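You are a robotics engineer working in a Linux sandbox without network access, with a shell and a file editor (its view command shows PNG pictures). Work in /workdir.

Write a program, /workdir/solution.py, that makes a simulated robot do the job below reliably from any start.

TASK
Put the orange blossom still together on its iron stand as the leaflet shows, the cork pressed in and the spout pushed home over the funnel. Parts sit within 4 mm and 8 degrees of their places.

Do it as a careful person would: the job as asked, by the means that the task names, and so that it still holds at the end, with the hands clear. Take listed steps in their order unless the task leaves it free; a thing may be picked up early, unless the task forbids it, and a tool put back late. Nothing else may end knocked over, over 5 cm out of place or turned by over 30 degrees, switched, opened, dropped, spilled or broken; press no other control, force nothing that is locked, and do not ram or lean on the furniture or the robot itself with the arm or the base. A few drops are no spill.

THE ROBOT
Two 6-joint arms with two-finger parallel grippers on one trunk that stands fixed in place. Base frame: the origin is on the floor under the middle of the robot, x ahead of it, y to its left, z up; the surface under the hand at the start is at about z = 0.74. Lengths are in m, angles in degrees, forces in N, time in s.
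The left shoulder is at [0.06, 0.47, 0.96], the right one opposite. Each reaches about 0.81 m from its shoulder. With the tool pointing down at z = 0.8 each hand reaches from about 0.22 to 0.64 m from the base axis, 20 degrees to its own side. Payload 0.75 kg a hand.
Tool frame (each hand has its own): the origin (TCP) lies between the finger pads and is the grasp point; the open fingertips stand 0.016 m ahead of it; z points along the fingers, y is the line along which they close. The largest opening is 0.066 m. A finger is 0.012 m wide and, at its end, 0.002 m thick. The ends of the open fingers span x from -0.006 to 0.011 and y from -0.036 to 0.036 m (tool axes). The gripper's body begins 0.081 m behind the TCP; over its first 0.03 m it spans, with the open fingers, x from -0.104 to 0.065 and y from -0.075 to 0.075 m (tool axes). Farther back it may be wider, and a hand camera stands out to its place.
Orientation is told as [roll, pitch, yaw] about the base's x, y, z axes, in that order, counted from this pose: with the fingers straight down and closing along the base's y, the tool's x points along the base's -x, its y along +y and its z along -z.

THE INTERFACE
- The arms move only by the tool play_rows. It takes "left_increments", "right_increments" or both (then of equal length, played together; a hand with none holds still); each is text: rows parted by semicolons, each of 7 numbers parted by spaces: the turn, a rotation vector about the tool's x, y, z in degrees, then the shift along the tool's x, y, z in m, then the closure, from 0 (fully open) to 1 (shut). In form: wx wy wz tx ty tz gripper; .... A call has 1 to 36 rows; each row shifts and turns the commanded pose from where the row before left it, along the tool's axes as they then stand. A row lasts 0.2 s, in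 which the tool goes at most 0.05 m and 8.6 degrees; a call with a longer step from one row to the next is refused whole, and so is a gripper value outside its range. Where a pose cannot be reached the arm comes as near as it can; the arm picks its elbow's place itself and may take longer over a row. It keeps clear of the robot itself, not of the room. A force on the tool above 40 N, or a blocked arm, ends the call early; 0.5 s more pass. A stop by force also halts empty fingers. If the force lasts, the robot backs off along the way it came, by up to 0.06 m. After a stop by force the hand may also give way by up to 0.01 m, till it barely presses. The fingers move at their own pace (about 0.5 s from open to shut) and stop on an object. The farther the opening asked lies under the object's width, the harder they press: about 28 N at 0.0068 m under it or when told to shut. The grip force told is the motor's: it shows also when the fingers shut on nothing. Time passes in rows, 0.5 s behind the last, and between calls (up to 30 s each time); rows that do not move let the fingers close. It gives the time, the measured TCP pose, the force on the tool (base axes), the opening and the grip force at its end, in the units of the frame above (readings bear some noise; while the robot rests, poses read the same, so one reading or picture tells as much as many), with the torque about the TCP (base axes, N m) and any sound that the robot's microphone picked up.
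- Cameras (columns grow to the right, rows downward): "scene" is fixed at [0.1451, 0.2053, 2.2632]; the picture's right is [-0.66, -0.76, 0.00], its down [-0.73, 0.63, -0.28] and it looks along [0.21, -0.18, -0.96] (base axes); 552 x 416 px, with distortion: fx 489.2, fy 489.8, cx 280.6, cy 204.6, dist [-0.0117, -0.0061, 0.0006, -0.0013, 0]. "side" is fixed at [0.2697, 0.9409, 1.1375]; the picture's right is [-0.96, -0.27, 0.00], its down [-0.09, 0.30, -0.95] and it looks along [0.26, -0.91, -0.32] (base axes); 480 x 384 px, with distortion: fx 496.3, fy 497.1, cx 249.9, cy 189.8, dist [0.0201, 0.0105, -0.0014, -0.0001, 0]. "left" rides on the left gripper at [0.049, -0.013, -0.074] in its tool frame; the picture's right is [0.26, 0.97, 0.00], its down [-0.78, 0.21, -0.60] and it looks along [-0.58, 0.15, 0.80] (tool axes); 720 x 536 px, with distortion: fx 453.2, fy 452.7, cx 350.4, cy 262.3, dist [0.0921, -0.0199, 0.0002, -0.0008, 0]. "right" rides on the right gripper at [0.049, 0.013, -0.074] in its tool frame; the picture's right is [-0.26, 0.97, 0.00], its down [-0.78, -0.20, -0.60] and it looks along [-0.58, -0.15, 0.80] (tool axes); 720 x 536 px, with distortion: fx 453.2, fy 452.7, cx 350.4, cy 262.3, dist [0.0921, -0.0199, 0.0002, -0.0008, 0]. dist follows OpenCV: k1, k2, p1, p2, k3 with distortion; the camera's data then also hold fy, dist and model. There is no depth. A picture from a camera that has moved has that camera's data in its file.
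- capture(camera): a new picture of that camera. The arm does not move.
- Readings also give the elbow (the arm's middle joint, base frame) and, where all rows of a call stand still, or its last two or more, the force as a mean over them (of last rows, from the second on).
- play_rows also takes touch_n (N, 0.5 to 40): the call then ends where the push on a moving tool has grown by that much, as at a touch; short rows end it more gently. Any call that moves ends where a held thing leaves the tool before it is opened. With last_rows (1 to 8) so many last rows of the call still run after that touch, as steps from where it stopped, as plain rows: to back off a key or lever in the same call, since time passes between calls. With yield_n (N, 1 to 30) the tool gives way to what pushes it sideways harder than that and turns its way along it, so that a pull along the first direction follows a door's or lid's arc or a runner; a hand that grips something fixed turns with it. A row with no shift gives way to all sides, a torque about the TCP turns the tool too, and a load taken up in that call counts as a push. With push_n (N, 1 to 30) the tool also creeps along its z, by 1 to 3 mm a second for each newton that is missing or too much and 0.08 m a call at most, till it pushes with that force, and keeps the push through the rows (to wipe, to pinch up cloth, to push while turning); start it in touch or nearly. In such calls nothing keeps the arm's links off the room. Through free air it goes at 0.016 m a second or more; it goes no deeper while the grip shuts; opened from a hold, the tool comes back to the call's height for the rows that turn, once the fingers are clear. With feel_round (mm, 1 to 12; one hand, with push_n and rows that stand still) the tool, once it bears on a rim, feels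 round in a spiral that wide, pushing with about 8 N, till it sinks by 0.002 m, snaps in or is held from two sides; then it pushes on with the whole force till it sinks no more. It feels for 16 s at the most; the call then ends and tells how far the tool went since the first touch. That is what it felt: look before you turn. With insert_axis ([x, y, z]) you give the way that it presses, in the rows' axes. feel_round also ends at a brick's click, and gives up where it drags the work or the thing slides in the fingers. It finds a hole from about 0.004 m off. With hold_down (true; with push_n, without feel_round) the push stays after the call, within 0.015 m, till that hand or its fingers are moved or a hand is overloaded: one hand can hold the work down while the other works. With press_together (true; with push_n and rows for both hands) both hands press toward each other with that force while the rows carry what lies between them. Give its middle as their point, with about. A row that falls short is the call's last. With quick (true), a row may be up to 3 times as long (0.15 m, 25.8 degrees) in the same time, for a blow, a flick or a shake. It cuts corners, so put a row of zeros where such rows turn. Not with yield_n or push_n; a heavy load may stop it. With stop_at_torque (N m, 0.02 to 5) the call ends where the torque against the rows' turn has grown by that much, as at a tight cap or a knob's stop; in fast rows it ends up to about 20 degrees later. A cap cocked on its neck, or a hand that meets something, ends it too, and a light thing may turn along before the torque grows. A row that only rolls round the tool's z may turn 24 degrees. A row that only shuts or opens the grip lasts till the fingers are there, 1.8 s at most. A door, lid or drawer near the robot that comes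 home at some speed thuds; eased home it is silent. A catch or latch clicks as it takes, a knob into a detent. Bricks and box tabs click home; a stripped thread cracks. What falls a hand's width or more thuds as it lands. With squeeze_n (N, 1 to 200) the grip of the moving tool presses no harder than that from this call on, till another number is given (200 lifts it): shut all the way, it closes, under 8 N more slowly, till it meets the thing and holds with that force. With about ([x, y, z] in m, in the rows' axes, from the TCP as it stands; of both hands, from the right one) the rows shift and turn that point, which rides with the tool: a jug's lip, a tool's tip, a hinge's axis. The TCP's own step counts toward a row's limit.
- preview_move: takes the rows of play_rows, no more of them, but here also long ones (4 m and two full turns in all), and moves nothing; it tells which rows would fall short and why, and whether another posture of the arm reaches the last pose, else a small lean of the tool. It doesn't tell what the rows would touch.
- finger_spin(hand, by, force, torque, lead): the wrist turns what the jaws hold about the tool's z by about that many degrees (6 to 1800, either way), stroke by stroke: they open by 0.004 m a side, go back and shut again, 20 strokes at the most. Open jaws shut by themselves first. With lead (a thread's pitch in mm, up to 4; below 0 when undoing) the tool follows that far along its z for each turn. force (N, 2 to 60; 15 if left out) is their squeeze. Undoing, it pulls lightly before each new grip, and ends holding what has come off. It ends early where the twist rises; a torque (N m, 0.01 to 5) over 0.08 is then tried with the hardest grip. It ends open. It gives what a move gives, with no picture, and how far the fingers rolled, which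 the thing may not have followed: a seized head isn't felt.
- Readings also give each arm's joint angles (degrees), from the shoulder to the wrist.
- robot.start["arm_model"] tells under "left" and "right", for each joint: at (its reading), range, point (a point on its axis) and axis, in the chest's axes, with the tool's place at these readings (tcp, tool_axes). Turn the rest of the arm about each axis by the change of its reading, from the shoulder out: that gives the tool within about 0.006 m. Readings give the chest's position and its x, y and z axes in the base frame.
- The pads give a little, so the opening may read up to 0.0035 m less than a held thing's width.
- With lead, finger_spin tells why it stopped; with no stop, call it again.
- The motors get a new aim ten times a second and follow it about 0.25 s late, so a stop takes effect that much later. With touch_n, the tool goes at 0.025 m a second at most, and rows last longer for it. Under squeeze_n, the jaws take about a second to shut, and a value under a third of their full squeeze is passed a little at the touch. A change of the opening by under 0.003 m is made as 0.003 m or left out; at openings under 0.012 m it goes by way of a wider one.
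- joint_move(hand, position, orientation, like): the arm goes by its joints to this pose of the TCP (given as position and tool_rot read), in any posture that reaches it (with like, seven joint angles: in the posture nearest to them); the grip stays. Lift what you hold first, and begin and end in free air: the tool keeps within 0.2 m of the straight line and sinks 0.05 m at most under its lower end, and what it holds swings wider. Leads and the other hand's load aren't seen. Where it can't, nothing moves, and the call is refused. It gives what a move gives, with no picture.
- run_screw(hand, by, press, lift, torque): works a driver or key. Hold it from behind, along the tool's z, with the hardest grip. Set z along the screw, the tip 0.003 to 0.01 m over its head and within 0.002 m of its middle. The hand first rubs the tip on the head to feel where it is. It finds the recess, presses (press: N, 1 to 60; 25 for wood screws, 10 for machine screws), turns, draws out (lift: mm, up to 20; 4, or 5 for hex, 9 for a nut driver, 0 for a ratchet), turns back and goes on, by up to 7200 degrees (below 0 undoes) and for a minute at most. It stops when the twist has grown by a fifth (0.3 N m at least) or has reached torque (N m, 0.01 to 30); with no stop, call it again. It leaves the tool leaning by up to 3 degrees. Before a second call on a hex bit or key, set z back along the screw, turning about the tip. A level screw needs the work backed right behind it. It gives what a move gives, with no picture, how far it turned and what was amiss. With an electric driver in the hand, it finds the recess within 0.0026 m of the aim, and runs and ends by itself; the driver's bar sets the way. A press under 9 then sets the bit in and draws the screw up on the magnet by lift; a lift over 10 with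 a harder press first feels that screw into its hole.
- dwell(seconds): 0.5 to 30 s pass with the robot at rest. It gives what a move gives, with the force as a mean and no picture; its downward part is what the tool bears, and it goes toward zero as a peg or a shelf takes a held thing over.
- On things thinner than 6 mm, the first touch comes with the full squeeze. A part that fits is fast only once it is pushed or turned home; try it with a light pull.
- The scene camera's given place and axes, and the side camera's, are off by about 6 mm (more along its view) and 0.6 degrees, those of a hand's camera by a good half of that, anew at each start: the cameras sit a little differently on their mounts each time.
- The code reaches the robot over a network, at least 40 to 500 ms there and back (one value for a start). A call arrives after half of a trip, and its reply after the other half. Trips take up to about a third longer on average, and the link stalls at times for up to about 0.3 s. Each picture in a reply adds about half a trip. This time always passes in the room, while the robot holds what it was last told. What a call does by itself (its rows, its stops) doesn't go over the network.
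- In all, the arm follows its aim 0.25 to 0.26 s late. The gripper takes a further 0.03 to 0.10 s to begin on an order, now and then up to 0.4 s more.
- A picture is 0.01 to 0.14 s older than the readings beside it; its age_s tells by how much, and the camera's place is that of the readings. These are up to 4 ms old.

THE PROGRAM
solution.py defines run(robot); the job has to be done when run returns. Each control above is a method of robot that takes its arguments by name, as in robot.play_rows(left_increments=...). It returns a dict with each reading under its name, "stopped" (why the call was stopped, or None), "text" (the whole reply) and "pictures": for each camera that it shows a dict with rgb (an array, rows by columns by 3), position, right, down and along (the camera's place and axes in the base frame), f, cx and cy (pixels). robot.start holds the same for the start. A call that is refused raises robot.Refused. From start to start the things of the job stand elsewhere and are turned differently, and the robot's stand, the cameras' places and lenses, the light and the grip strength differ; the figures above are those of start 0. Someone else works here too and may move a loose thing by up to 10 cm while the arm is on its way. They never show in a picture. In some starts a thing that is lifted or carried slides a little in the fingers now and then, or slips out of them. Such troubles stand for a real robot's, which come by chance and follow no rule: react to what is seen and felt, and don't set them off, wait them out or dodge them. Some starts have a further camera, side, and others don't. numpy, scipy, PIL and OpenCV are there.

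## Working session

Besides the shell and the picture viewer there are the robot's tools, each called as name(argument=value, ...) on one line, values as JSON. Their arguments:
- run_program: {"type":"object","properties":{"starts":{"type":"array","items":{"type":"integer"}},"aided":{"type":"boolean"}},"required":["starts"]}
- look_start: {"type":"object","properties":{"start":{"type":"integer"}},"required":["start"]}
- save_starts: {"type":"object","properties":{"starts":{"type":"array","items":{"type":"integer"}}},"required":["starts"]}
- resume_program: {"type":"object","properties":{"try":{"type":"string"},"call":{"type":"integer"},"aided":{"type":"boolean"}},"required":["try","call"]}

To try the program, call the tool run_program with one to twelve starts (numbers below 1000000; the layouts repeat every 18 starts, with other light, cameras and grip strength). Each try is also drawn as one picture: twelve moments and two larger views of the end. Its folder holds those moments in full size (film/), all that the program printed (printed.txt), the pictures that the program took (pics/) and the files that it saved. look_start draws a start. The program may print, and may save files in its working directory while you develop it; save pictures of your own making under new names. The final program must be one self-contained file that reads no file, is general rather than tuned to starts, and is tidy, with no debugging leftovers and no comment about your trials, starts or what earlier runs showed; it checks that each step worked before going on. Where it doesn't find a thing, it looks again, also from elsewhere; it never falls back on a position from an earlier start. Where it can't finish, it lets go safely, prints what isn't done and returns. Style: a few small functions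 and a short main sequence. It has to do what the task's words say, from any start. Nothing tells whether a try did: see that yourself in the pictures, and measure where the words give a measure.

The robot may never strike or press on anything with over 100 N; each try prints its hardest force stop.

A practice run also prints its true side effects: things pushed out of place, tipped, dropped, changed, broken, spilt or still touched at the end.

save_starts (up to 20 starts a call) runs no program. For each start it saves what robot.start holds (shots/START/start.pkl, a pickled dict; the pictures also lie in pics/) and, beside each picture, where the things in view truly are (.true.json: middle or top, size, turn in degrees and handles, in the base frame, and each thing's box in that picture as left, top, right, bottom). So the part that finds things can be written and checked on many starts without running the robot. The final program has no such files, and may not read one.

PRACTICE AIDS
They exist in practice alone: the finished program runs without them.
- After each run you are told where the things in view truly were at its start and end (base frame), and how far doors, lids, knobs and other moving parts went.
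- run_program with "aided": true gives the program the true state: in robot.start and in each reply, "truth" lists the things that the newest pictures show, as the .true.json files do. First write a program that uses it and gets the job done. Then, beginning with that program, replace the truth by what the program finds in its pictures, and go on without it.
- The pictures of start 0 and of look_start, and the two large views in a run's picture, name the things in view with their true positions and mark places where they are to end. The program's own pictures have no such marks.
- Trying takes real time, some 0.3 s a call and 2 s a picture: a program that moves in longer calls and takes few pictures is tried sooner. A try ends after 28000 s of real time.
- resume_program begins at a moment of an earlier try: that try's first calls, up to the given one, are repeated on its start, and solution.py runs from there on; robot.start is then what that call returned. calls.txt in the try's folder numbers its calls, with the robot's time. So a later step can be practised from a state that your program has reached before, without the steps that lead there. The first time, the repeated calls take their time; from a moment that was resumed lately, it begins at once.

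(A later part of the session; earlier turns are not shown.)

```bash
cd /workdir && cat src/k_seat.py src/m_main.py
```

```text
# ---------------------------------------------------------------- seating parts

HARDEST = 36   # N, as the motors tell it
TIP = mm(4, 0, 16)


def ideal(part):
    """A part's pose if it and all under it sat just in the middle of their seats."""
    return ideal(part.parent) @ part.kind.seat if part.parent else part.at


def displaced(bench):
    """Whether the stand is still empty, and has left the place to which it was brought."""
    stand = bench.parts["stand"]
    return bench.parts[ORDER[0]].parent is not stand and (stand.lost or misfit(stand, bench.berth)[0] > 0.025)


class Seating:
    """Brings a held part into its seat, under the other hand's camera."""

    def __init__(self, bench, leg):
        self.bench, self.leg, self.arm, self.helper, self.part = bench, leg, leg.arm, bench.other(leg.arm), leg.arm.held
        entry = self.part.kind.seat[:3, :3] @ self.part.kind.entry[:3, 3]
        self.way, self.depth, self.bearings = unit(entry), norm(entry), []
        self.end = 0.001 if self.part.name == "cork" else -0.002   # the cork is pressed home later

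    def target(self, off):
        """The part's pose that far short of its seat. Once inside, it leans to the side where the still's axis is."""
        support = self.leg.support
        stacked = off < self.depth - 0.003 and not self.part.kind.seat[:2, 3].any()
        inward = np.clip((ideal(support) - support.at)[:3, 3], -0.0012, 0.0012) * (1, 1, 0)
        return shifted(support.at @ pose(off * self.way) @ self.leg.local, stacked * inward)

    def offset(self):
        """How far the part's foot is short of its seat and beside the way to it, and how far the part is turned."""
        along = (apply(inv(self.leg.support.at), self.part.at[:3, 3]) - self.leg.local[:3, 3]) @ self.way
        return along, norm((self.part.at - self.target(along))[:3, 3]), misfit(self.part, self.target(0))[2]

    def advance(self, off, pace=0.003):
        self.bench.move({self.arm: self.target(off) @ self.arm.grip}, pace)

    def watch(self, off):
        """Takes the other hand's camera to a new view of the part's foot."""
        reach = 0.15 + 1.3 * self.part.shape.radius
        self.bearings.append(self.bench.watch(self.helper, self.target(off)[:3, 3], reach, 25, self.bearings[-2:]))

    def look(self, slip=SLIP / 4):
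        """Finds the part and its support with both hands' cameras, allowing for a slide in the fingers."""
        stand, seen = self.bench.parts["stand"], []
        for more in (1, 4, 10):
            if self.part not in seen:
                self.arm.pad.loosen(slip * more)
            elif more > 1:
                stand.loosen(more * spread((2, 2, 0), (0, 0, 1)))
            seen = self.bench.look(self.helper) + self.bench.look(self.arm)
            if not self.arm.holds():
                raise Trouble(f"the {self.part.name} has left the fingers")
            if displaced(self.bench):
                raise Trouble("the stand isn't where it was")
            if self.part in seen and (self.leg.support in seen or self.leg.support.parent in seen):
                return
        raise Trouble(f"the {self.part.name} doesn't show over its seat")

    def line_up(self):
        """Holds the part just off its entry, as seen from two sides."""
        for off, slip in ((0.018, SLIP / 2), (0.007, SLIP / 4)):
            self.watch(self.depth + off)
            self.look(slip)
            self.advance(self.depth + off, 0.006)
        for _ in range(5):
            self.look()
            along, across, turned = self.offset()
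            if across < 0.0014 and along < self.depth + 0.009 and turned < 2.5:
                return
            self.advance(self.depth + 0.005)

    def lower(self):
        """Moves the part in by short steps, till it goes no farther."""
        stuck = 0
        for _ in range(30):
            before = self.offset()[0]
            self.advance(max(before - (0.006 if before > self.depth - 0.008 else 0.01), self.end))
            stuck = stuck + 1 if before - self.offset()[0] < 0.0015 else 0
            if stuck == 2 or self.offset()[0] < self.end + 0.0007:
                break
        self.arm.tool.loosen(WOBBLE / 2)

    def rise(self, off):
        self.bench.relax(self.arm)
        way = self.leg.support.at[:3, :3] @ self.way
        self.bench.move({self.arm: shifted(self.arm.tool.at, way * (off - self.offset()[0]))})

    def true_enough(self, attempt):
        """Whether the part lies well enough in its seat, asking less with each attempt."""
        _, across, turned = self.offset()
        swung = abs(heading((inv(self.target(0)) @ self.part.at)[:3, 0])) * (self.part.name == "cooler")
        return self.bench.snapped and self.part.name == "cork" or (
            across < 0.002 + 0.0005 * attempt and turned < 3.5 + 0.5 * attempt and swung < 1 + 0.5 * attempt)

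    def run(self):
        """Seats the part and lets it go once it is seen to sit; tells whether it still shows then."""
        self.bench.travel(self.arm, self.target(self.depth + 0.04) @ self.arm.grip)
        self.line_up()
        for attempt in range(5):
            self.lower()
            self.look(SLIP / 2)
            home = self.offset()[0] < max(self.end + 0.003, 0.0025)
            if home and self.true_enough(attempt):
                let_go(self.bench, self.arm, self.leg.support)
                settle(self.leg.support)
                return self.part in self.bench.look(self.helper) + self.bench.look(self.arm)
            self.rise(0.005 if home else self.depth + 0.016)
            if not home:
                self.line_up()
        raise Trouble(f"the {self.part.name} doesn't go into its seat")


def sits(bench, part, slack=0):
    """Whether a part is in its seat."""
    support = bench.parts[part.kind.support]
    across, height, turned = misfit(part, support.at @ part.kind.seat)
    widest = 0.0027 if part.name == "spout" else 0.0035
    return part.parent is support and across < widest + slack and abs(height) < 0.004 and turned < 6.5


def settle(part):
    """Takes a part in its seat and those under it to stand square, but perhaps nudged a little."""
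    if part.parent is None:
        return part.loosen(spread((1, 1, 0), (0, 0, 0.5)))
    settle(part.parent)
    seat, middle = part.kind.seat, part.shape.middle
    shift = np.clip(apply(part.local, middle) - apply(seat, middle), -0.003, 0.003) * (1, 1, 0)
    yaw = 0 if part.round else heading(part.local[:3, 0])
    unsure = spread((1.2, 1.2, 0.4), (0.15, 0.15, 0 if part.round else 1.5))
    part.put(part.parent, shifted(seat @ turn(2, yaw), shift), spread(1.5, 4) if part.name == "spout" else unsure)


def carry(bench, part, leg):
    """Takes a part to the end of a leg; tells whether it was seen in its seat then."""
    if leg.ease < 0.1:
        raise Trouble(f"no hand can carry the {part.name}")
    take(bench, leg.arm, part, leg.grip)
    lift(bench, leg.arm)
    return Seating(bench, leg).run() if leg.support else set_down(bench, leg.arm, leg.local)


def make_ready(bench, part):
    """Finds a part on the table, and slides it nearer if it is too heavy to lift at arm's length."""
    inspect(bench, part)
    drag = Planner(bench, part).drag()
    if drag:
        arm, grip, track, swept = drag
        for other in swept:
            persist(bench, put_aside, other, [apply(track, part.shape.skin * (1, 1, 0)).reshape(-1, 3)])
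        pull(bench, arm, part, grip, track)
        inspect(bench, part)


def put_aside(bench, part, keep_off=()):
    make_ready(bench, part)
    carry(bench, part, Planner(bench, part).aside(keep_off))
    return True


def sort_out(bench, part):
    """While the still isn't yet in the way, moves a part to where one hand can later take it to its seat."""
    ease = Planner(bench, part).foresight().to_seat(part.at).ease
    if ease > 0.35 or Planner(bench, part).aside().ease < ease + 0.15:
        return True
    return not put_aside(bench, part)


def found_seated(bench, part):
    """Has a close look at a part that may be on its support already; tells whether it sits."""
    settle(part.parent)
    part.loosen(spread(3, 3))
    if not review(bench, part):
        give_up_for_lost(part)
    return sits(bench, part)


def bring(bench, part):
    """Makes room at a part's seat and carries it there, or a stage nearer; tells whether it sits."""
    survey(bench)
    if displaced(bench):
        persist(bench, shift_stand, bench.parts["stand"])
    hindering, keep_off = Planner(bench, part).hindrances()
    for other in hindering:
        persist(bench, put_aside, other, keep_off)
    if part.parent is None:
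        make_ready(bench, part)
    return carry(bench, part, Planner(bench, part).plan()) and sits(bench, part)


def fit(bench, part):
    """Tries to get a part into its seat; tells whether it sits."""
    seated = part.parent and found_seated(bench, part) or bring(bench, part)
    if seated:
        settle(part)
    return seated


def press_down(bench, arm):
    """Pushes down harder and harder, till something snaps home or gives way."""
    start, arm.bare_sag = arm.tool.at, arm.sag
    for _ in range(45):
        sunk = (start - arm.tool.at)[2, 3]
        if bench.snapped or sunk > 0.014 or abs(arm.force[2]) > HARDEST:
            break
        bench.move({arm: shifted(start, -(sunk + 0.003) * UP)}, 0.002)
    bench.relax(arm)
    bench.move({arm: shifted(arm.tool.at, 0.04 * UP)}, 0.008)


def press_cork(bench, cork):
    """Presses the cork home from above, with the fingertips; tells whether it has snapped in."""
    if bench.snapped:
        return True
    if bench.troubles:
        persist(bench, fit, cork)
    tools = mm(0, 0, 27) @ pointing(*grid(range(0, 360, 15), (0, 10, 20, 30), (0, 180))) @ inv(TIP)
    room = Room(bench, [cork])
    eases = {arm: np.minimum(*(ease_of(arm, cork.at @ mm(0, 0, z) @ tools, 0.03, room) for z in (0, 40)))
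             - 0.5 * tools[:, 2, 2] + 0.05 * bench.whim(len(tools)) for arm in bench.arms}
    arm = max(eases, key=lambda arm: eases[arm].max())
    tool = tools[eases[arm].argmax()]
    bench.park(bench.other(arm))
    arm.opening = 0.03
    bench.travel(arm, cork.at @ mm(0, 0, 40) @ tool)
    sight(bench, arm, cork)
    bench.move({arm: cork.at @ mm(0, 0, 14) @ tool}, 0.008, 0.003, tries=2)
    sight(bench, arm, cork)
    bench.grip(arm, 0.004)
    bench.move({arm: cork.at @ mm(0, 0, 5) @ tool}, within=0.002, tries=3)
    press_down(bench, arm)
    settle(cork)
    if not bench.snapped:
        raise Trouble("the cork didn't snap home")
    return True


# ---------------------------------------------------------------- when something goes wrong

def give_up_for_lost(part):
    """Takes a part to have fallen on the table, somewhere under where it was."""
    part.put(None, shifted(part.at, (TABLE - part.skin()[:, 2].min()) * UP), 0)
    part.lost = part.fallen = True


def mourn(bench, part):
    """Allows for a part that has left the fingers: it may lie in or on its seat if it was over that."""
    support = bench.parts.get(part.kind.support)
    if support and misfit(part, support.at @ part.kind.seat)[0] < 0.02 + 0.5 * part.shape.radius:
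        part.put(support, part.kind.seat, spread((8, 8, 5), (6, 6, 0 if part.round else 10)))
    else:
        give_up_for_lost(part)


def put_back(bench, arm):
    """Gets rid of a held part: leaves it where it rests, else puts it down on the table."""
    part, support = arm.held, bench.parts.get(arm.held.kind.support)
    across, height, turned = misfit(part, support.at @ part.kind.seat) if support else (np.inf,) * 3
    if across < 0.006 and height < 0.004 and turned < 10:
        let_go(bench, arm, support)
    elif support is None or part.skin()[:, 2].min() < TABLE + 0.006:
        let_go(bench, arm, None)
    else:
        bench.relax(arm)
        lift(bench, arm)
        set_down(bench, arm, Planner(bench, part).resting(arm))


def free_hands(bench):
    """Gets both hands empty and clear of what they were at."""
    for arm in bench.arms:
        if arm.holds():
            put_back(bench, arm)
        elif arm.held or arm.opening < WIDEST:
            if arm.held:
                mourn(bench, arm.held)
            arm.held = None
            bench.relax(arm)
            bench.grip(arm, max(arm.opening, arm.gap + LEAVING))
            back_off(bench, arm)
    return True


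def persist(bench, step, *details):
    """Repeats a step till it tells that it is done, and sorts out what goes wrong meanwhile."""
    before, tidy, why = bench.troubles, True, "it doesn't come out right"
    for _ in range(10):
        try:
            if not tidy:
                free_hands(bench)
            tidy = True
            if step(bench, *details):
                bench.troubles = before
                return
        except Trouble as trouble:
            bench.troubles, tidy, why = bench.troubles + 1, False, trouble
            print(f"Trying again: {why}.")
    raise Failure(why)


# ---------------------------------------------------------------- the job

def get_ready(bench):
    """Learns how the cameras sit, and where everything lies."""
    if not bench.troubles:
        for arm in bench.arms:
            bench.calibrate(arm)
    survey(bench)
    covered = np.vstack([part.skin() for part in bench.parts.values() if not part.lost])
    bench.top = free_top(bench.robot.start["pictures"]["scene"], covered)
    return True


def look_over(bench):
    """Checks the finished still, and seats again what has shifted and carries nothing; tells whether all sits."""
    parts = [bench.parts[name] for name in ORDER]
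    for part in parts:
        part.loosen(spread(1.5, 1))
    if not review(bench, parts[-1]):
        persist(bench, fit, parts[-1])
    for part in parts:
        if part.name in ("lid", "funnel", "spout") and not sits(bench, part):
            persist(bench, fit, part)
            return False
        if not sits(bench, part, 0.001):
            raise Trouble(f"the {part.name} doesn't sit well")
    return True


def withdraw(bench):
    for arm in bench.arms:
        arm.opening = WIDEST
        bench.park(arm)
    return True


def run(robot):
    bench = Bench(robot)
    steps = [("finding the parts", get_ready), ("placing the stand", shift_stand, bench.parts["stand"])]
    steps += [(f"laying out the {name}", sort_out, bench.parts[name]) for name in ("cork", "bottle", "funnel", "spout")]
    for name in ORDER:
        steps.append((f"seating the {name}", fit, bench.parts[name]))
        if name == "cork":
            steps.append(("pressing the cork in", press_cork, bench.parts[name]))
    steps.append(("the last check", look_over))
    try:
        while steps:
            persist(bench, *steps[0][1:])
            del steps[0]
    except Failure as why:
        print(f"Giving up: {why}. Not done: {', '.join(step[0] for step in steps)}.")
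    try:
        persist(bench, free_hands) if steps else None
        persist(bench, withdraw)
    except Failure as why:
        print(f"The hands could not be drawn clear: {why}.")
```

```bash
cd /workdir && cat src/l_stand.py
```

```text
# ---------------------------------------------------------------- sliding the stand to where both arms reach it

BOILER_AT, STAND_HEADING = 0.485 - 0.01j, np.radians(85)   # places on the table are complex numbers here
GYRATION = 0.075                                           # of the stand's friction on the table
# Ways of shifting the stand, as arrays over many of them: its place and heading so far, the cost, which
# parts it sweeps, and for each pull the arm, the grip, and the places and headings along it.
Ways = namedtuple("Ways", "place yaw cost swept arms grips places yaws")


def some(ways, which):
    return Ways(*(values[which] for values in ways))


def stand_poses(place, yaw):
    return pose(np.stack([place.real, place.imag, np.full(place.shape, TABLE)], -1)) @ turn(2, np.degrees(yaw))


def pulled(place, yaw, pin, stroke, steps=10):
    """The places and headings of the stand while a pin on it is pulled straight."""
    track = [(place, yaw)]
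    for _ in range(steps):
        lever = pin * np.exp(1j * yaw)
        yaw = yaw + (lever.conj() * stroke / steps).imag / (GYRATION ** 2 + abs(lever) ** 2)
        place = place + lever + stroke / steps - pin * np.exp(1j * yaw)
        track.append((place, yaw))
    return (np.stack(values, -1) for values in zip(*track))


class Shifting:
    """Searches for the fewest pulls that bring the stand into place, with the fewest parts to put aside."""

    def __init__(self, bench, fixed):
        self.bench, self.stand, self.rng = bench, bench.parts["stand"], np.random.default_rng(bench.troubles)
        self.others = [part for part in bench.parts.values() if part is not self.stand and not part.lost]
        self.spots = np.array([complex(*part.middle()[:2]) for part in self.others])
        self.radii = np.array([np.percentile(np.linalg.norm((part.skin() - part.middle())[:, :2], axis=1), 98) for part in self.others])
        self.tops = np.array([part.skin()[:, 2].max() for part in self.others])
        self.late = np.array([part.name in ORDER[-3:] for part in self.others])
        self.fixed = np.array([part.name in fixed for part in self.others])
        self.bother = 0.7 + 1.5 * ((self.tops > TABLE + 0.06) & ~self.late)
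        x = self.stand.skin()[:, 0]
        self.limits = min(bench.top[0][0], x.min() - 0.005), max(bench.top[1][0], x.max() + 0.005)
        self.grips = self.stand.kind.grips
        self.usable = [np.flatnonzero(hand_room(arm, self.stand, 0.025, TABLE) > 0.4) for arm in bench.arms]

    def gaps(self, place, yaw):
        """The room between the stand and each of the other things."""
        q = (self.spots - place[..., None]) * np.exp(-1j * yaw[..., None])
        x = np.clip(q.real, -0.1, 0.1)
        return np.hypot(q.real - x, np.maximum(abs(q.imag) - 0.0257 + 0.0816 * x, 0)) - 0.0295 - self.radii

    def misplacement(self, ways):
        off = ways.place + SEATS[0] / 1000 * np.exp(1j * ways.yaw) - BOILER_AT
        return (off.real / 0.025) ** 2 + (off.imag / 0.035) ** 2 + (wrap(np.degrees(ways.yaw - STAND_HEADING)) / 20) ** 2

    def in_the_way(self, ways):
        """The parts that are swept, or would be left too near a seat."""
        big, small = (ways.place + x / 1000 * np.exp(1j * ways.yaw) for x in SEATS)
        crowding = (abs(self.spots - big[..., None]) < 0.15) | (abs(self.spots - small[..., None]) < self.radii + 0.06) & self.late
        return (ways.swept | crowding) & ~self.fixed

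    def reaches(self, arms, tools):
        """Whether each arm gets through its row of poses, with no joint swinging round on the way."""
        left, right = self.bench.arms
        angles = np.where(arms[:, None, None], right.solve(tools), left.solve(tools))
        return (left.leeway(angles) > 6).all(1) & (abs(np.diff(angles, axis=1)) < 60).all((1, 2))

    def within_limits(self, places, yaws):
        corners = np.array([-0.1 - 0.034j, -0.1 + 0.034j, 0.1 - 0.018j, 0.1 + 0.018j])
        x = (places[..., None] + np.exp(1j * yaws)[..., None] * corners).real
        return (x.min((1, 2)) - 0.03 > self.limits[0]) & (x.max((1, 2)) + 0.03 < self.limits[1])

    @staticmethod
    def hands(tools):
        """Balls that hold the hand, with room to spare, as it comes, pulls and leaves: their places and radii."""
        hand = hand_balls(0, 0.03)[np.r_[1:FINGER_BALLS:3, FINGER_BALLS:FINGER_BALLS + 11]]
        return apply(np.concatenate([tools, tools[:, [0, -1]] @ STANDOFF], 1), hand[:, :3]), hand[:, 3] + 0.7 * hand[:, 4] + 0.004

    def sweeps(self, places, yaws, tools):
        """Which of the other things the stand or the hand would come too near in each pull."""
        gaps, margin = self.gaps(places, yaws), 0.008 + 0.08 * abs(places - places[:, :1])[..., None]
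        swept = (gaps < np.minimum(gaps[:, :1] - 0.002, margin)).any(1)
        balls, room = self.hands(tools)
        flat = balls[..., :2] @ (1, 1j)
        for k, (spot, radius, top) in enumerate(zip(self.spots, self.radii, self.tops)):
            swept[:, k] |= ((abs(flat - spot) < radius + room) & (balls[..., 2] < top + room)).any((1, 2))
        return swept

    def random_pulls(self, ways, count):
        """Pulls that start from the ways and head more or less for the goal: which way, arm, grip, pin and stroke."""
        rng, i, arms = self.rng, self.rng.integers(len(ways.cost), size=2 * count), np.repeat((0, 1), count)
        grips = np.concatenate([rng.choice(usable, count) for usable in self.usable])
        able = self.reaches(arms, (stand_poses(ways.place[i], ways.yaw[i]) @ self.grips[grips])[:, None])
        i, arms, grips = (np.repeat(values[able], 3) for values in (i, arms, grips))
        pins = (self.grips @ PAD)[grips, :2, 3] @ (1, 1j)
        direct = BOILER_AT + (pins - SEATS[0] / 1000) * np.exp(1j * STAND_HEADING) - ways.place[i] - pins * np.exp(1j * ways.yaw[i])
        stray = rng.choice((0.012, 0.03, 0.1), len(i))
        return i, arms, grips, pins, direct * (1 - 8 * stray * rng.random(len(i))) + stray * (rng.normal(size=(len(i), 2)) @ (1, 1j))

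    def extend(self, ways):
        """Many ways that are one pull longer."""
        i, arms, grips, pins, strokes = self.random_pulls(ways, 20000)
        places, yaws = pulled(ways.place[i], ways.yaw[i], pins, strokes)
        tools = stand_poses(places[:, ::5], yaws[:, ::5]) @ self.grips[grips, None]
        able = self.reaches(arms, tools) & self.within_limits(places, yaws)
        i, arms, grips, strokes, places, yaws, tools = (values[able] for values in (i, arms, grips, strokes, places, yaws, tools))
        swept = ways.swept[i] | self.sweeps(places, yaws, tools)
        history = (np.concatenate([old[i], new[:, None]], 1) for old, new in zip(ways[4:], (arms, grips, places, yaws)))
        longer = Ways(places[:, -1], yaws[:, -1], ways.cost[i] + 1 + 2 * abs(strokes), swept, *history)
        return some(longer, ~(swept & self.fixed).any(1))

    def plan(self):
        """The best way found, as a single one of Ways."""
        at, none = self.stand.at, np.zeros((1, 0), int)
        ways = Ways(np.array([complex(*at[:2, 3])]), np.radians([heading(at[:3, 0])]), np.zeros(1),
                    np.zeros((1, len(self.others)), bool), none, none, np.zeros((1, 0, 11)), np.zeros((1, 0, 11)))
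        found = []
        for pulls in range(6):
            total = ways.cost + self.misplacement(ways) + self.in_the_way(ways) @ self.bother
            found += [(total[i], some(ways, i)) for i in np.argsort(total)[:1]]
            if not len(total) or pulls == 5 or min(cost for cost, _ in found) < pulls + 1.2:
                return min(found, key=lambda way: way[0])[1]
            ways = some(ways, np.argsort(ways.cost + 0.6 * np.sqrt(self.misplacement(ways)) + 0.7 * ways.swept @ self.bother))
            ways = self.extend(some(ways, distinct(ways.place.real // 0.015, ways.place.imag // 0.015, ways.yaw // 0.15)[:300]))

    def keep_off(self, way):
        """Points where no part should be put."""
        outline = thinned(self.stand.shape.skin, 0.015) * 1.1
        tracks = stand_poses(np.append(way.places, way.place), np.append(way.yaws, way.yaw))
        hands = self.hands(stand_poses(way.places, way.yaws) @ self.grips[way.grips, None])
        seats = apply(tracks[-1], [(x / 1000, 0, 0) for x in SEATS])
        return [apply(tracks, outline * (1, 1, 0)).reshape(-1, 3), under(*hands), under(seats, np.array([0.13, 0.055]))]

    def blocking(self, way):
        """The parts to put aside, the tallest first."""
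        return sorted(itertools.compress(self.others, self.in_the_way(way)), key=lambda part: -part.skin()[:, 2].max())

    def stuck(self, way):
        """The names of those among them for which there is no room."""
        before, names = self.bench.doubt.save(), []
        for part in self.blocking(way):
            leg = Planner(self.bench, part).aside(self.keep_off(way))
            if leg.ease < DOABLE:
                names.append(part.name)
            else:
                part.local = leg.local
        self.bench.doubt.restore(before)
        return names


def plan_shift(bench):
    """The way of the stand, the parts to put aside first, and where they must not go."""
    fixed = [*BLOCKS]
    while True:
        shifting = Shifting(bench, fixed)
        way = shifting.plan()
        bench.berth = stand_poses(way.place, way.yaw)
        stuck = shifting.stuck(way)
        if not stuck:
            return way, shifting.blocking(way), shifting.keep_off(way)
        fixed += stuck


def shift_stand(bench, stand):
    """Clears the stand's way and gives it one pull; tells whether it is in place."""
    inspect(bench, stand)
    way, blocking, keep_off = plan_shift(bench)
    for part in blocking:
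        persist(bench, put_aside, part, keep_off)
    if len(way.arms):
        track = stand_poses(way.places[0], way.yaws[0])
        pull(bench, bench.arms[way.arms[0]], stand, stand.kind.grips[way.grips[0]], track)
    return not len(way.arms)
```

run_program(starts=[36,37,38,39,40,41,42,43,44,45,46,47], aided=true)

```text
start 36: the program ran to its end; ended at 1504 s after 702 calls; force stops 0; side effects: still lid is still touched; picture: runs/023_start36/film.png
truly, at the start (base frame, m): iron stand middle [0.606, -0.096, 0.748], turned -112.0 degrees; copper boiler middle [0.44, 0.423, 0.79], turned -140.0 degrees; blossom pan middle [0.648, 0.439, 0.776], turned 84.0 degrees; sieve disc middle [0.421, 0.169, 0.755], turned -87.0 degrees; cork ring middle [0.598, 0.165, 0.745], turned -86.0 degrees; copper cooler middle [0.663, -0.433, 0.792], turned -52.0 degrees; copper lid middle [0.447, -0.598, 0.765], turned -80.0 degrees; blossom water bottle middle [0.437, -0.405, 0.792], turned -40.0 degrees; tin funnel middle [0.433, 0.028, 0.763], turned -2.0 degrees; spout pipe middle [0.424, -0.06, 0.748], turned -104.0 degrees; cork stopper middle [0.483, -0.261, 0.753], turned 39.0 degrees; funnel block middle [0.395, -0.165, 0.751], turned -90.0 degrees; stopper block middle [0.385, -0.25, 0.749], turned -90.0 degrees
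truly, at the end (base frame, m): iron stand middle [0.483, 0.053, 0.748], turned 86.0 degrees; copper boiler middle [0.48, -0.009, 0.795], turned 14.0 degrees; blossom pan middle [0.48, -0.008, 0.869], turned 71.0 degrees; sieve disc middle [0.481, -0.008, 0.864], turned 132.0 degrees; cork ring middle [0.481, -0.009, 0.907], turned -85.0 degrees; copper cooler middle [0.48, -0.005, 0.947], turned 88.0 degrees; copper lid middle [0.474, -0.05, 1.025], turned 167.0 degrees; blossom water bottle middle [0.384, 0.051, 0.792], turned -40.0 degrees; tin funnel middle [0.459, 0.377, 0.756], turned -172.0 degrees; spout pipe middle [0.376, 0.144, 0.748], turned -122.0 degrees; cork stopper middle [0.476, -0.095, 0.978], turned 158.0 degrees; funnel block middle [0.395, -0.165, 0.751], turned -90.0 degrees; stopper block middle [0.385, -0.25, 0.749], turned -90.0 degrees; leaflet middle [0.851, 0.035, 0.873], turned -96.0 degrees
702 calls 29 troubles Giving up: a pose is out of the right arm's reach. Not done: seating the lid, seating the bottle, seating the funnel, se

start 37: the program ran to its end; ended at 1282 s after 612 calls; force stops 1, the hardest at 40 N; side effects: still cooler is still touched; picture: runs/023_start37/film.png
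truly, at the start (base frame, m): iron stand middle [0.626, -0.074, 0.748], turned -92.0 degrees; copper boiler middle [0.403, 0.346, 0.79], turned 84.0 degrees; blossom pan middle [0.613, 0.393, 0.776], turned -7.0 degrees; sieve disc middle [0.43, 0.079, 0.755], turned -174.0 degrees; cork ring middle [0.596, 0.162, 0.745], turned -97.0 degrees; copper cooler middle [0.789, -0.435, 0.792], turned 14.0 degrees; copper lid middle [0.496, -0.557, 0.765], turned -56.0 degrees; blossom water bottle middle [0.474, -0.261, 0.792], turned 117.0 degrees; tin funnel middle [0.464, -0.386, 0.763], turned -139.0 degrees; spout pipe middle [0.487, -0.07, 0.748], turned -112.0 degrees; cork stopper middle [0.589, -0.257, 0.753], turned 144.0 degrees; stopper block middle [0.385, -0.25, 0.749], turned -90.0 degrees; funnel block middle [0.395, -0.165, 0.751], turned -90.0 degrees
truly, at the end (base frame, m): iron stand middle [0.498, 0.059, 0.748], turned 95.0 degrees; copper boiler middle [0.503, 0.0, 0.795], turned -179.0 degrees; blossom pan middle [0.503, 0.001, 0.869], turned -34.0 degrees; sieve disc middle [0.503, 0.002, 0.864], turned 60.0 degrees; cork ring middle [0.428, -0.127, 0.76], turned 40.0 degrees; copper cooler middle [0.306, -0.548, 1.107], turned 23.0 degrees; copper lid middle [0.496, -0.557, 0.765], turned -56.0 degrees; blossom water bottle middle [0.38, 0.017, 0.792], turned 113.0 degrees; tin funnel middle [0.379, 0.112, 0.763], turned -159.0 degrees; spout pipe middle [0.39, -0.088, 0.748], turned 149.0 degrees; cork stopper middle [0.589, -0.257, 0.753], turned 144.0 degrees; stopper block middle [0.385, -0.25, 0.749], turned -90.0 degrees
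612 calls 15 troubles Giving up: the arm stopped (stopped in row 5 (right hand): the arm was blocked (hand on something outside); the commande

start 38: the program ran to its end; ended at 1657 s after 705 calls; force stops 1, the hardest at 43 N; side effects: none; picture: runs/023_start38/film.png
truly, at the start (base frame, m): iron stand middle [0.585, -0.186, 0.748], turned 76.0 degrees; copper boiler middle [0.397, 0.315, 0.79], turned -114.0 degrees; blossom pan middle [0.68, 0.372, 0.776], turned -134.0 degrees; sieve disc middle [0.398, 0.103, 0.755], turned -71.0 degrees; cork ring middle [0.619, 0.078, 0.745], turned -68.0 degrees; copper cooler middle [0.652, -0.56, 0.792], turned 166.0 degrees; copper lid middle [0.359, -0.43, 0.765], turned -123.0 degrees; blossom water bottle middle [0.619, -0.386, 0.792], turned 101.0 degrees; tin funnel middle [0.443, -0.247, 0.763], turned -14.0 degrees; spout pipe middle [0.413, -0.048, 0.748], turned -120.0 degrees; cork stopper middle [0.385, -0.168, 0.753], turned -41.0 degrees; stopper block middle [0.335, -0.3, 0.749], turned -90.0 degrees; funnel block middle [0.345, -0.215, 0.751], turned -90.0 degrees
truly, at the end (base frame, m): iron stand middle [0.489, 0.05, 0.748], turned 93.0 degrees; copper boiler middle [0.494, -0.011, 0.795], turned -21.0 degrees; blossom pan middle [0.495, -0.011, 0.869], turned -170.0 degrees; sieve disc middle [0.496, -0.01, 0.864], turned 60.0 degrees; cork ring middle [0.495, -0.01, 0.907], turned -35.0 degrees; copper cooler middle [0.495, -0.007, 0.947], turned 92.0 degrees; copper lid middle [0.494, -0.011, 1.018], turned 169.0 degrees; blossom water bottle middle [0.484, 0.139, 0.797], turned 53.0 degrees; tin funnel middle [0.485, 0.139, 0.854], turned -83.0 degrees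; spout pipe middle [0.491, 0.102, 0.916], turned 92.0 degrees; cork stopper middle [0.497, -0.097, 0.978], turned -117.0 degrees; stopper block middle [0.335, -0.3, 0.749], turned -90.0 degrees; funnel block middle [0.335, -0.211, 0.751], turned -81.0 degrees
705 calls 3 troubles

start 39: the program ran to its end; ended at 1736 s after 689 calls; force stops 0; side effects: none; picture: runs/023_start39/film.png
truly, at the start (base frame, m): iron stand middle [0.604, -0.084, 0.748], turned 166.0 degrees; copper boiler middle [0.425, 0.365, 0.79], turned 65.0 degrees; blossom pan middle [0.646, 0.415, 0.776], turned -11.0 degrees; sieve disc middle [0.4, 0.158, 0.755], turned 38.0 degrees; cork ring middle [0.654, 0.207, 0.745], turned 1.0 degrees; copper cooler middle [0.769, -0.412, 0.792], turned -13.0 degrees; copper lid middle [0.534, -0.505, 0.765], turned -149.0 degrees; blossom water bottle middle [0.372, -0.349, 0.792], turned -74.0 degrees; tin funnel middle [0.585, -0.287, 0.763], turned -25.0 degrees; spout pipe middle [0.394, -0.064, 0.748], turned -95.0 degrees; cork stopper middle [0.524, -0.372, 0.753], turned -9.0 degrees; stopper block middle [0.385, -0.25, 0.749], turned -90.0 degrees; funnel block middle [0.395, -0.165, 0.751], turned -90.0 degrees
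truly, at the end (base frame, m): iron stand middle [0.474, 0.054, 0.748], turned 92.0 degrees; copper boiler middle [0.425, 0.365, 0.79], turned 65.0 degrees; blossom pan middle [0.646, 0.415, 0.776], turned -11.0 degrees; sieve disc middle [0.523, 0.265, 0.755], turned 38.0 degrees; cork ring middle [0.654, 0.207, 0.745], turned 1.0 degrees; copper cooler middle [0.769, -0.412, 0.792], turned -13.0 degrees; copper lid middle [0.534, -0.505, 0.765], turned -149.0 degrees; blossom water bottle middle [0.389, -0.095, 0.792], turned -70.0 degrees; tin funnel middle [0.479, -0.005, 0.768], turned -89.0 degrees; spout pipe middle [0.371, 0.203, 0.748], turned 59.0 degrees; cork stopper middle [0.524, -0.372, 0.753], turned -9.0 degrees; stopper block middle [0.385, -0.25, 0.749], turned -90.0 degrees
689 calls 12 troubles Giving up: the funnel can't be found. Not done: seating the boiler, seating the pan, seating the sieve, seating the ring

start 40: the program ran to its end; ended at 1604 s after 766 calls; force stops 0; side effects: still cooler is still touched; picture: runs/023_start40/film.png
truly, at the start (base frame, m): iron stand middle [0.593, -0.072, 0.748], turned 33.0 degrees; copper boiler middle [0.488, 0.358, 0.79], turned -159.0 degrees; blossom pan middle [0.724, 0.336, 0.776], turned 94.0 degrees; sieve disc middle [0.368, 0.129, 0.755], turned -1.0 degrees; cork ring middle [0.56, 0.155, 0.745], turned -78.0 degrees; copper cooler middle [0.642, -0.359, 0.792], turned -98.0 degrees; copper lid middle [0.432, -0.537, 0.765], turned 136.0 degrees; blossom water bottle middle [0.5, -0.359, 0.792], turned -139.0 degrees; tin funnel middle [0.493, -0.256, 0.763], turned 115.0 degrees; spout pipe middle [0.408, -0.045, 0.748], turned -86.0 degrees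; cork stopper middle [0.436, -0.382, 0.753], turned 44.0 degrees; stopper block middle [0.385, -0.25, 0.749], turned -90.0 degrees; funnel block middle [0.395, -0.165, 0.751], turned -90.0 degrees
truly, at the end (base frame, m): iron stand middle [0.479, 0.052, 0.748], turned 77.0 degrees; copper boiler middle [0.468, -0.008, 0.795], turned -86.0 degrees; blossom pan middle [0.469, -0.008, 0.869], turned 41.0 degrees; sieve disc middle [0.468, -0.008, 0.864], turned 86.0 degrees; cork ring middle [0.476, -0.029, 0.91], turned 7.0 degrees; copper cooler middle [0.621, 0.299, 0.961], turned 141.0 degrees; copper lid middle [0.432, -0.537, 0.765], turned 136.0 degrees; blossom water bottle middle [0.353, 0.015, 0.792], turned -148.0 degrees; tin funnel middle [0.356, -0.059, 0.763], turned 135.0 degrees; spout pipe middle [0.4, 0.234, 0.748], turned 149.0 degrees; cork stopper middle [0.436, -0.382, 0.753], turned 44.0 degrees; funnel block middle [0.395, -0.165, 0.751], turned -90.0 degrees; stopper block middle [0.385, -0.25, 0.749], turned -90.0 degrees; rose petal tin middle [0.93, 0.47, 0.805], turned -65.0 degrees; leaflet middle [0.887, -0.011, 0.873], turned -83.0 degrees
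766 calls 22 troubles Giving up: a pose is out of the left arm's reach. Not done: seating the cooler, seating the cork, pressing the cork in,

start 41: the program ran to its end; ended at 1227 s after 443 calls; force stops 0; side effects: none; picture: runs/023_start41/film.png
truly, at the start (base frame, m): iron stand middle [0.513, -0.057, 0.748], turned -56.0 degrees; copper boiler middle [0.449, 0.47, 0.79], turned -102.0 degrees; blossom pan middle [0.66, 0.447, 0.776], turned -170.0 degrees; sieve disc middle [0.374, 0.286, 0.755], turned -114.0 degrees; cork ring middle [0.573, 0.218, 0.745], turned -84.0 degrees; copper cooler middle [0.631, -0.309, 0.792], turned -4.0 degrees; copper lid middle [0.369, -0.422, 0.765], turned 74.0 degrees; blossom water bottle middle [0.418, -0.25, 0.792], turned -10.0 degrees; tin funnel middle [0.298, -0.058, 0.756], turned -57.0 degrees; spout pipe middle [0.306, 0.094, 0.748], turned -94.0 degrees; cork stopper middle [0.293, -0.32, 0.753], turned -123.0 degrees; stopper block middle [0.335, -0.15, 0.749], turned -90.0 degrees; funnel block middle [0.345, -0.065, 0.751], turned -90.0 degrees
truly, at the end (base frame, m): iron stand middle [0.513, -0.057, 0.748], turned -56.0 degrees; copper boiler middle [0.449, 0.47, 0.79], turned -102.0 degrees; blossom pan middle [0.66, 0.447, 0.776], turned -170.0 degrees; sieve disc middle [0.374, 0.286, 0.755], turned -114.0 degrees; cork ring middle [0.573, 0.218, 0.745], turned -84.0 degrees; copper cooler middle [0.631, -0.309, 0.792], turned -4.0 degrees; copper lid middle [0.369, -0.422, 0.765], turned 74.0 degrees; blossom water bottle middle [0.418, -0.25, 0.792], turned -10.0 degrees; tin funnel middle [0.298, -0.058, 0.756], turned -57.0 degrees; spout pipe middle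 [0.306, 0.094, 0.748], turned -94.0 degrees; cork stopper middle [0.293, -0.32, 0.753], turned -123.0 degrees
443 calls 11 troubles Giving up: the funnel can't be found. Not done: finding the parts, placing the stand, laying out the cork, laying out th

start 42: the program ran to its end; ended at 1965 s after 779 calls; force stops 0; side effects: none; picture: runs/023_start42/film.png
truly, at the start (base frame, m): iron stand middle [0.589, -0.025, 0.748], turned 40.0 degrees; copper boiler middle [0.455, 0.467, 0.79], turned -5.0 degrees; blossom pan middle [0.725, 0.537, 0.776], turned -16.0 degrees; sieve disc middle [0.414, 0.211, 0.755], turned 88.0 degrees; cork ring middle [0.605, 0.258, 0.745], turned -92.0 degrees; copper cooler middle [0.623, -0.3, 0.792], turned 89.0 degrees; copper lid middle [0.438, -0.413, 0.765], turned -86.0 degrees; blossom water bottle middle [0.472, -0.233, 0.792], turned 160.0 degrees; tin funnel middle [0.367, -0.233, 0.763], turned 95.0 degrees; spout pipe middle [0.399, 0.077, 0.748], turned -98.0 degrees; cork stopper middle [0.339, -0.007, 0.753], turned -170.0 degrees; stopper block middle [0.385, -0.15, 0.749], turned -90.0 degrees; funnel block middle [0.395, -0.065, 0.751], turned -90.0 degrees
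truly, at the end (base frame, m): iron stand middle [0.492, 0.045, 0.748], turned 80.0 degrees; copper boiler middle [0.455, 0.467, 0.79], turned -5.0 degrees; blossom pan middle [0.725, 0.537, 0.776], turned -16.0 degrees; sieve disc middle [0.414, 0.211, 0.755], turned 88.0 degrees; cork ring middle [0.605, 0.258, 0.745], turned -92.0 degrees; copper cooler middle [0.628, -0.433, 0.792], turned 58.0 degrees; copper lid middle [0.438, -0.413, 0.765], turned -86.0 degrees; blossom water bottle middle [0.371, -0.002, 0.792], turned 149.0 degrees; tin funnel middle [0.478, -0.016, 0.768], turned 28.0 degrees; spout pipe middle [0.353, 0.09, 0.748], turned 58.0 degrees; cork stopper middle [0.461, -0.209, 0.753], turned -14.0 degrees
779 calls 13 troubles Giving up: the funnel can't be found. Not done: laying out the spout, seating the boiler, seating the pan, seating the s

start 43: the program ran to its end; ended at 1480 s after 737 calls; force stops 0; side effects: none; picture: runs/023_start43/film.png
truly, at the start (base frame, m): iron stand middle [0.536, 0.021, 0.748], turned 53.0 degrees; copper boiler middle [0.464, 0.525, 0.79], turned -90.0 degrees; blossom pan middle [0.705, 0.501, 0.776], turned 172.0 degrees; sieve disc middle [0.394, 0.369, 0.755], turned 84.0 degrees; cork ring middle [0.619, 0.297, 0.745], turned -88.0 degrees; copper cooler middle [0.715, -0.26, 0.792], turned 173.0 degrees; copper lid middle [0.43, -0.452, 0.765], turned 147.0 degrees; blossom water bottle middle [0.471, -0.274, 0.792], turned 11.0 degrees; tin funnel middle [0.512, -0.19, 0.763], turned 161.0 degrees; spout pipe middle [0.327, 0.124, 0.748], turned -71.0 degrees; cork stopper middle [0.42, -0.168, 0.753], turned 37.0 degrees; stopper block middle [0.335, -0.1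, 0.749], turned -90.0 degrees; funnel block middle [0.345, -0.015, 0.751], turned -90.0 degrees
truly, at the end (base frame, m): iron stand middle [0.494, 0.044, 0.748], turned 81.0 degrees; copper boiler middle [0.487, -0.016, 0.795], turned -17.0 degrees; blossom pan middle [0.488, -0.016, 0.869], turned 127.0 degrees; sieve disc middle [0.488, -0.015, 0.864], turned -65.0 degrees; cork ring middle [0.487, -0.017, 0.907], turned -93.0 degrees; copper cooler middle [0.487, -0.014, 0.947], turned 83.0 degrees; copper lid middle [0.488, -0.018, 1.018], turned 69.0 degrees; blossom water bottle middle [0.507, 0.134, 0.797], turned 14.0 degrees; tin funnel middle [0.507, 0.135, 0.854], turned 12.0 degrees; spout pipe middle [0.501, 0.094, 0.916], turned 82.0 degrees; cork stopper middle [0.476, -0.104, 0.978], turned 171.0 degrees
737 calls 2 troubles

start 44: the program ran to its end; ended at 1317 s after 652 calls; force stops 0; side effects: none; picture: runs/023_start44/film.png
truly, at the start (base frame, m): iron stand middle [0.62, -0.06, 0.748], turned 101.0 degrees; copper boiler middle [0.44, 0.44, 0.79], turned 10.0 degrees; blossom pan middle [0.638, 0.425, 0.776], turned -91.0 degrees; sieve disc middle [0.399, 0.219, 0.755], turned -169.0 degrees; cork ring middle [0.604, 0.239, 0.745], turned 162.0 degrees; copper cooler middle [0.66, -0.339, 0.792], turned 170.0 degrees; copper lid middle [0.406, -0.491, 0.765], turned 173.0 degrees; blossom water bottle middle [0.492, -0.261, 0.792], turned -117.0 degrees; tin funnel middle [0.472, -0.019, 0.763], turned 32.0 degrees; spout pipe middle [0.408, 0.084, 0.748], turned -76.0 degrees; cork stopper middle [0.362, -0.262, 0.753], turned -86.0 degrees; stopper block middle [0.385, -0.15, 0.749], turned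 -90.0 degrees; funnel block middle [0.395, -0.065, 0.751], turned -90.0 degrees
truly, at the end (base frame, m): iron stand middle [0.5, 0.057, 0.748], turned 88.0 degrees; copper boiler middle [0.498, -0.003, 0.795], turned -63.0 degrees; blossom pan middle [0.498, -0.004, 0.869], turned -123.0 degrees; sieve disc middle [0.498, -0.005, 0.864], turned 49.0 degrees; cork ring middle [0.498, -0.004, 0.907], turned 92.0 degrees; copper cooler middle [0.498, -0.001, 0.947], turned 87.0 degrees; copper lid middle [0.498, -0.006, 1.018], turned 109.0 degrees; blossom water bottle middle [0.503, 0.146, 0.797], turned 142.0 degrees; tin funnel middle [0.504, 0.146, 0.854], turned -27.0 degrees; spout pipe middle [0.503, 0.108, 0.916], turned 87.0 degrees; cork stopper middle [0.493, -0.091, 0.978], turned 93.0 degrees
652 calls 6 troubles

start 45: the program ran to its end; ended at 2691 s after 980 calls; force stops 0; side effects: none; picture: runs/023_start45/film.png
truly, at the start (base frame, m): iron stand middle [0.536, 0.064, 0.748], turned -95.0 degrees; copper boiler middle [0.444, 0.566, 0.79], turned -11.0 degrees; blossom pan middle [0.649, 0.514, 0.776], turned -110.0 degrees; sieve disc middle [0.37, 0.247, 0.755], turned -123.0 degrees; cork ring middle [0.534, 0.295, 0.745], turned -89.0 degrees; copper cooler middle [0.566, -0.361, 0.792], turned 87.0 degrees; copper lid middle [0.373, -0.336, 0.765], turned 46.0 degrees; blossom water bottle middle [0.47, -0.162, 0.792], turned -105.0 degrees; tin funnel middle [0.606, -0.142, 0.763], turned 75.0 degrees; spout pipe middle [0.394, 0.105, 0.748], turned -70.0 degrees; cork stopper middle [0.394, -0.043, 0.753], turned 104.0 degrees; funnel block middle [0.345, -0.015, 0.751], turned -90.0 degrees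; stopper block middle [0.335, -0.1, 0.749], turned -90.0 degrees
truly, at the end (base frame, m): iron stand middle [0.469, 0.054, 0.748], turned 99.0 degrees; copper boiler middle [0.444, 0.566, 0.79], turned -11.0 degrees; blossom pan middle [0.649, 0.514, 0.776], turned -110.0 degrees; sieve disc middle [0.37, 0.247, 0.755], turned -123.0 degrees; cork ring middle [0.534, 0.295, 0.745], turned -89.0 degrees; copper cooler middle [0.566, -0.361, 0.792], turned 87.0 degrees; copper lid middle [0.373, -0.336, 0.765], turned 46.0 degrees; blossom water bottle middle [0.4, 0.376, 0.792], turned 48.0 degrees; tin funnel middle [0.487, -0.004, 0.768], turned 82.0 degrees; spout pipe middle [0.333, 0.126, 0.748], turned 88.0 degrees; cork stopper middle [0.381, -0.185, 0.753], turned -124.0 degrees
980 calls 19 troubles Giving up: the funnel can't be found. Not done: seating the boiler, seating the pan, seating the sieve, seating the ring

start 46: the program ran to its end; ended at 1270 s after 596 calls; force stops 0; side effects: none; picture: runs/023_start46/film.png
truly, at the start (base frame, m): iron stand middle [0.517, -0.001, 0.748], turned -1.0 degrees; copper boiler middle [0.435, 0.592, 0.79], turned 164.0 degrees; blossom pan middle [0.648, 0.495, 0.776], turned -106.0 degrees; sieve disc middle [0.37, 0.271, 0.755], turned 35.0 degrees; cork ring middle [0.567, 0.3, 0.745], turned -87.0 degrees; copper cooler middle [0.637, -0.326, 0.792], turned 85.0 degrees; copper lid middle [0.467, -0.401, 0.765], turned 177.0 degrees; blossom water bottle middle [0.339, -0.291, 0.792], turned -106.0 degrees; tin funnel middle [0.414, -0.147, 0.763], turned -4.0 degrees; spout pipe middle [0.335, 0.084, 0.748], turned -79.0 degrees; cork stopper middle [0.318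, -0.184, 0.753], turned 5.0 degrees; stopper block middle [0.335, -0.1, 0.749], turned -90.0 degrees; funnel block middle [0.345, -0.015, 0.751], turned -90.0 degrees
truly, at the end (base frame, m): iron stand middle [0.497, 0.049, 0.748], turned 83.0 degrees; copper boiler middle [0.493, -0.01, 0.795], turned -110.0 degrees; blossom pan middle [0.494, -0.01, 0.869], turned -151.0 degrees; sieve disc middle [0.493, -0.011, 0.864], turned -102.0 degrees; cork ring middle [0.495, -0.01, 0.907], turned -21.0 degrees; copper cooler middle [0.495, -0.007, 0.947], turned 85.0 degrees; copper lid middle [0.495, -0.012, 1.018], turned 109.0 degrees; blossom water bottle middle [0.508, 0.137, 0.797], turned 159.0 degrees; tin funnel middle [0.509, 0.138, 0.854], turned 71.0 degrees; spout pipe middle [0.504, 0.101, 0.916], turned 84.0 degrees; cork stopper middle [0.486, -0.097, 0.978], turned -122.0 degrees
596 calls 0 troubles

start 47: the program ran to its end; ended at 1338 s after 626 calls; force stops 0; side effects: none; picture: runs/023_start47/film.png
truly, at the start (base frame, m): iron stand middle [0.584, 0.021, 0.748], turned 123.0 degrees; copper boiler middle [0.466, 0.479, 0.79], turned 11.0 degrees; blossom pan middle [0.697, 0.446, 0.776], turned 71.0 degrees; sieve disc middle [0.419, 0.297, 0.755], turned -104.0 degrees; cork ring middle [0.598, 0.263, 0.745], turned -85.0 degrees; copper cooler middle [0.669, -0.342, 0.792], turned 71.0 degrees; copper lid middle [0.466, -0.424, 0.765], turned 108.0 degrees; blossom water bottle middle [0.486, -0.239, 0.792], turned -137.0 degrees; tin funnel middle [0.388, 0.15, 0.763], turned -103.0 degrees; spout pipe middle [0.395, 0.027, 0.748], turned -91.0 degrees; cork stopper middle [0.321, -0.056, 0.753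], turned 155.0 degrees; funnel block middle [0.395, -0.065, 0.751], turned -90.0 degrees; stopper block middle [0.385, -0.15, 0.749], turned -90.0 degrees
truly, at the end (base frame, m): iron stand middle [0.494, 0.067, 0.748], turned 90.0 degrees; copper boiler middle [0.496, 0.006, 0.795], turned 102.0 degrees; blossom pan middle [0.498, 0.007, 0.869], turned 14.0 degrees; sieve disc middle [0.498, 0.007, 0.864], turned 120.0 degrees; cork ring middle [0.499, 0.008, 0.907], turned -94.0 degrees; copper cooler middle [0.499, 0.011, 0.947], turned 91.0 degrees; copper lid middle [0.498, 0.006, 1.018], turned 47.0 degrees; blossom water bottle middle [0.494, 0.156, 0.797], turned 126.0 degrees; tin funnel middle [0.495, 0.156, 0.854], turned -101.0 degrees; spout pipe middle [0.497, 0.119, 0.916], turned 90.0 degrees; cork stopper middle [0.5, -0.08, 0.978], turned -8.0 degrees
626 calls 1 troubles
```

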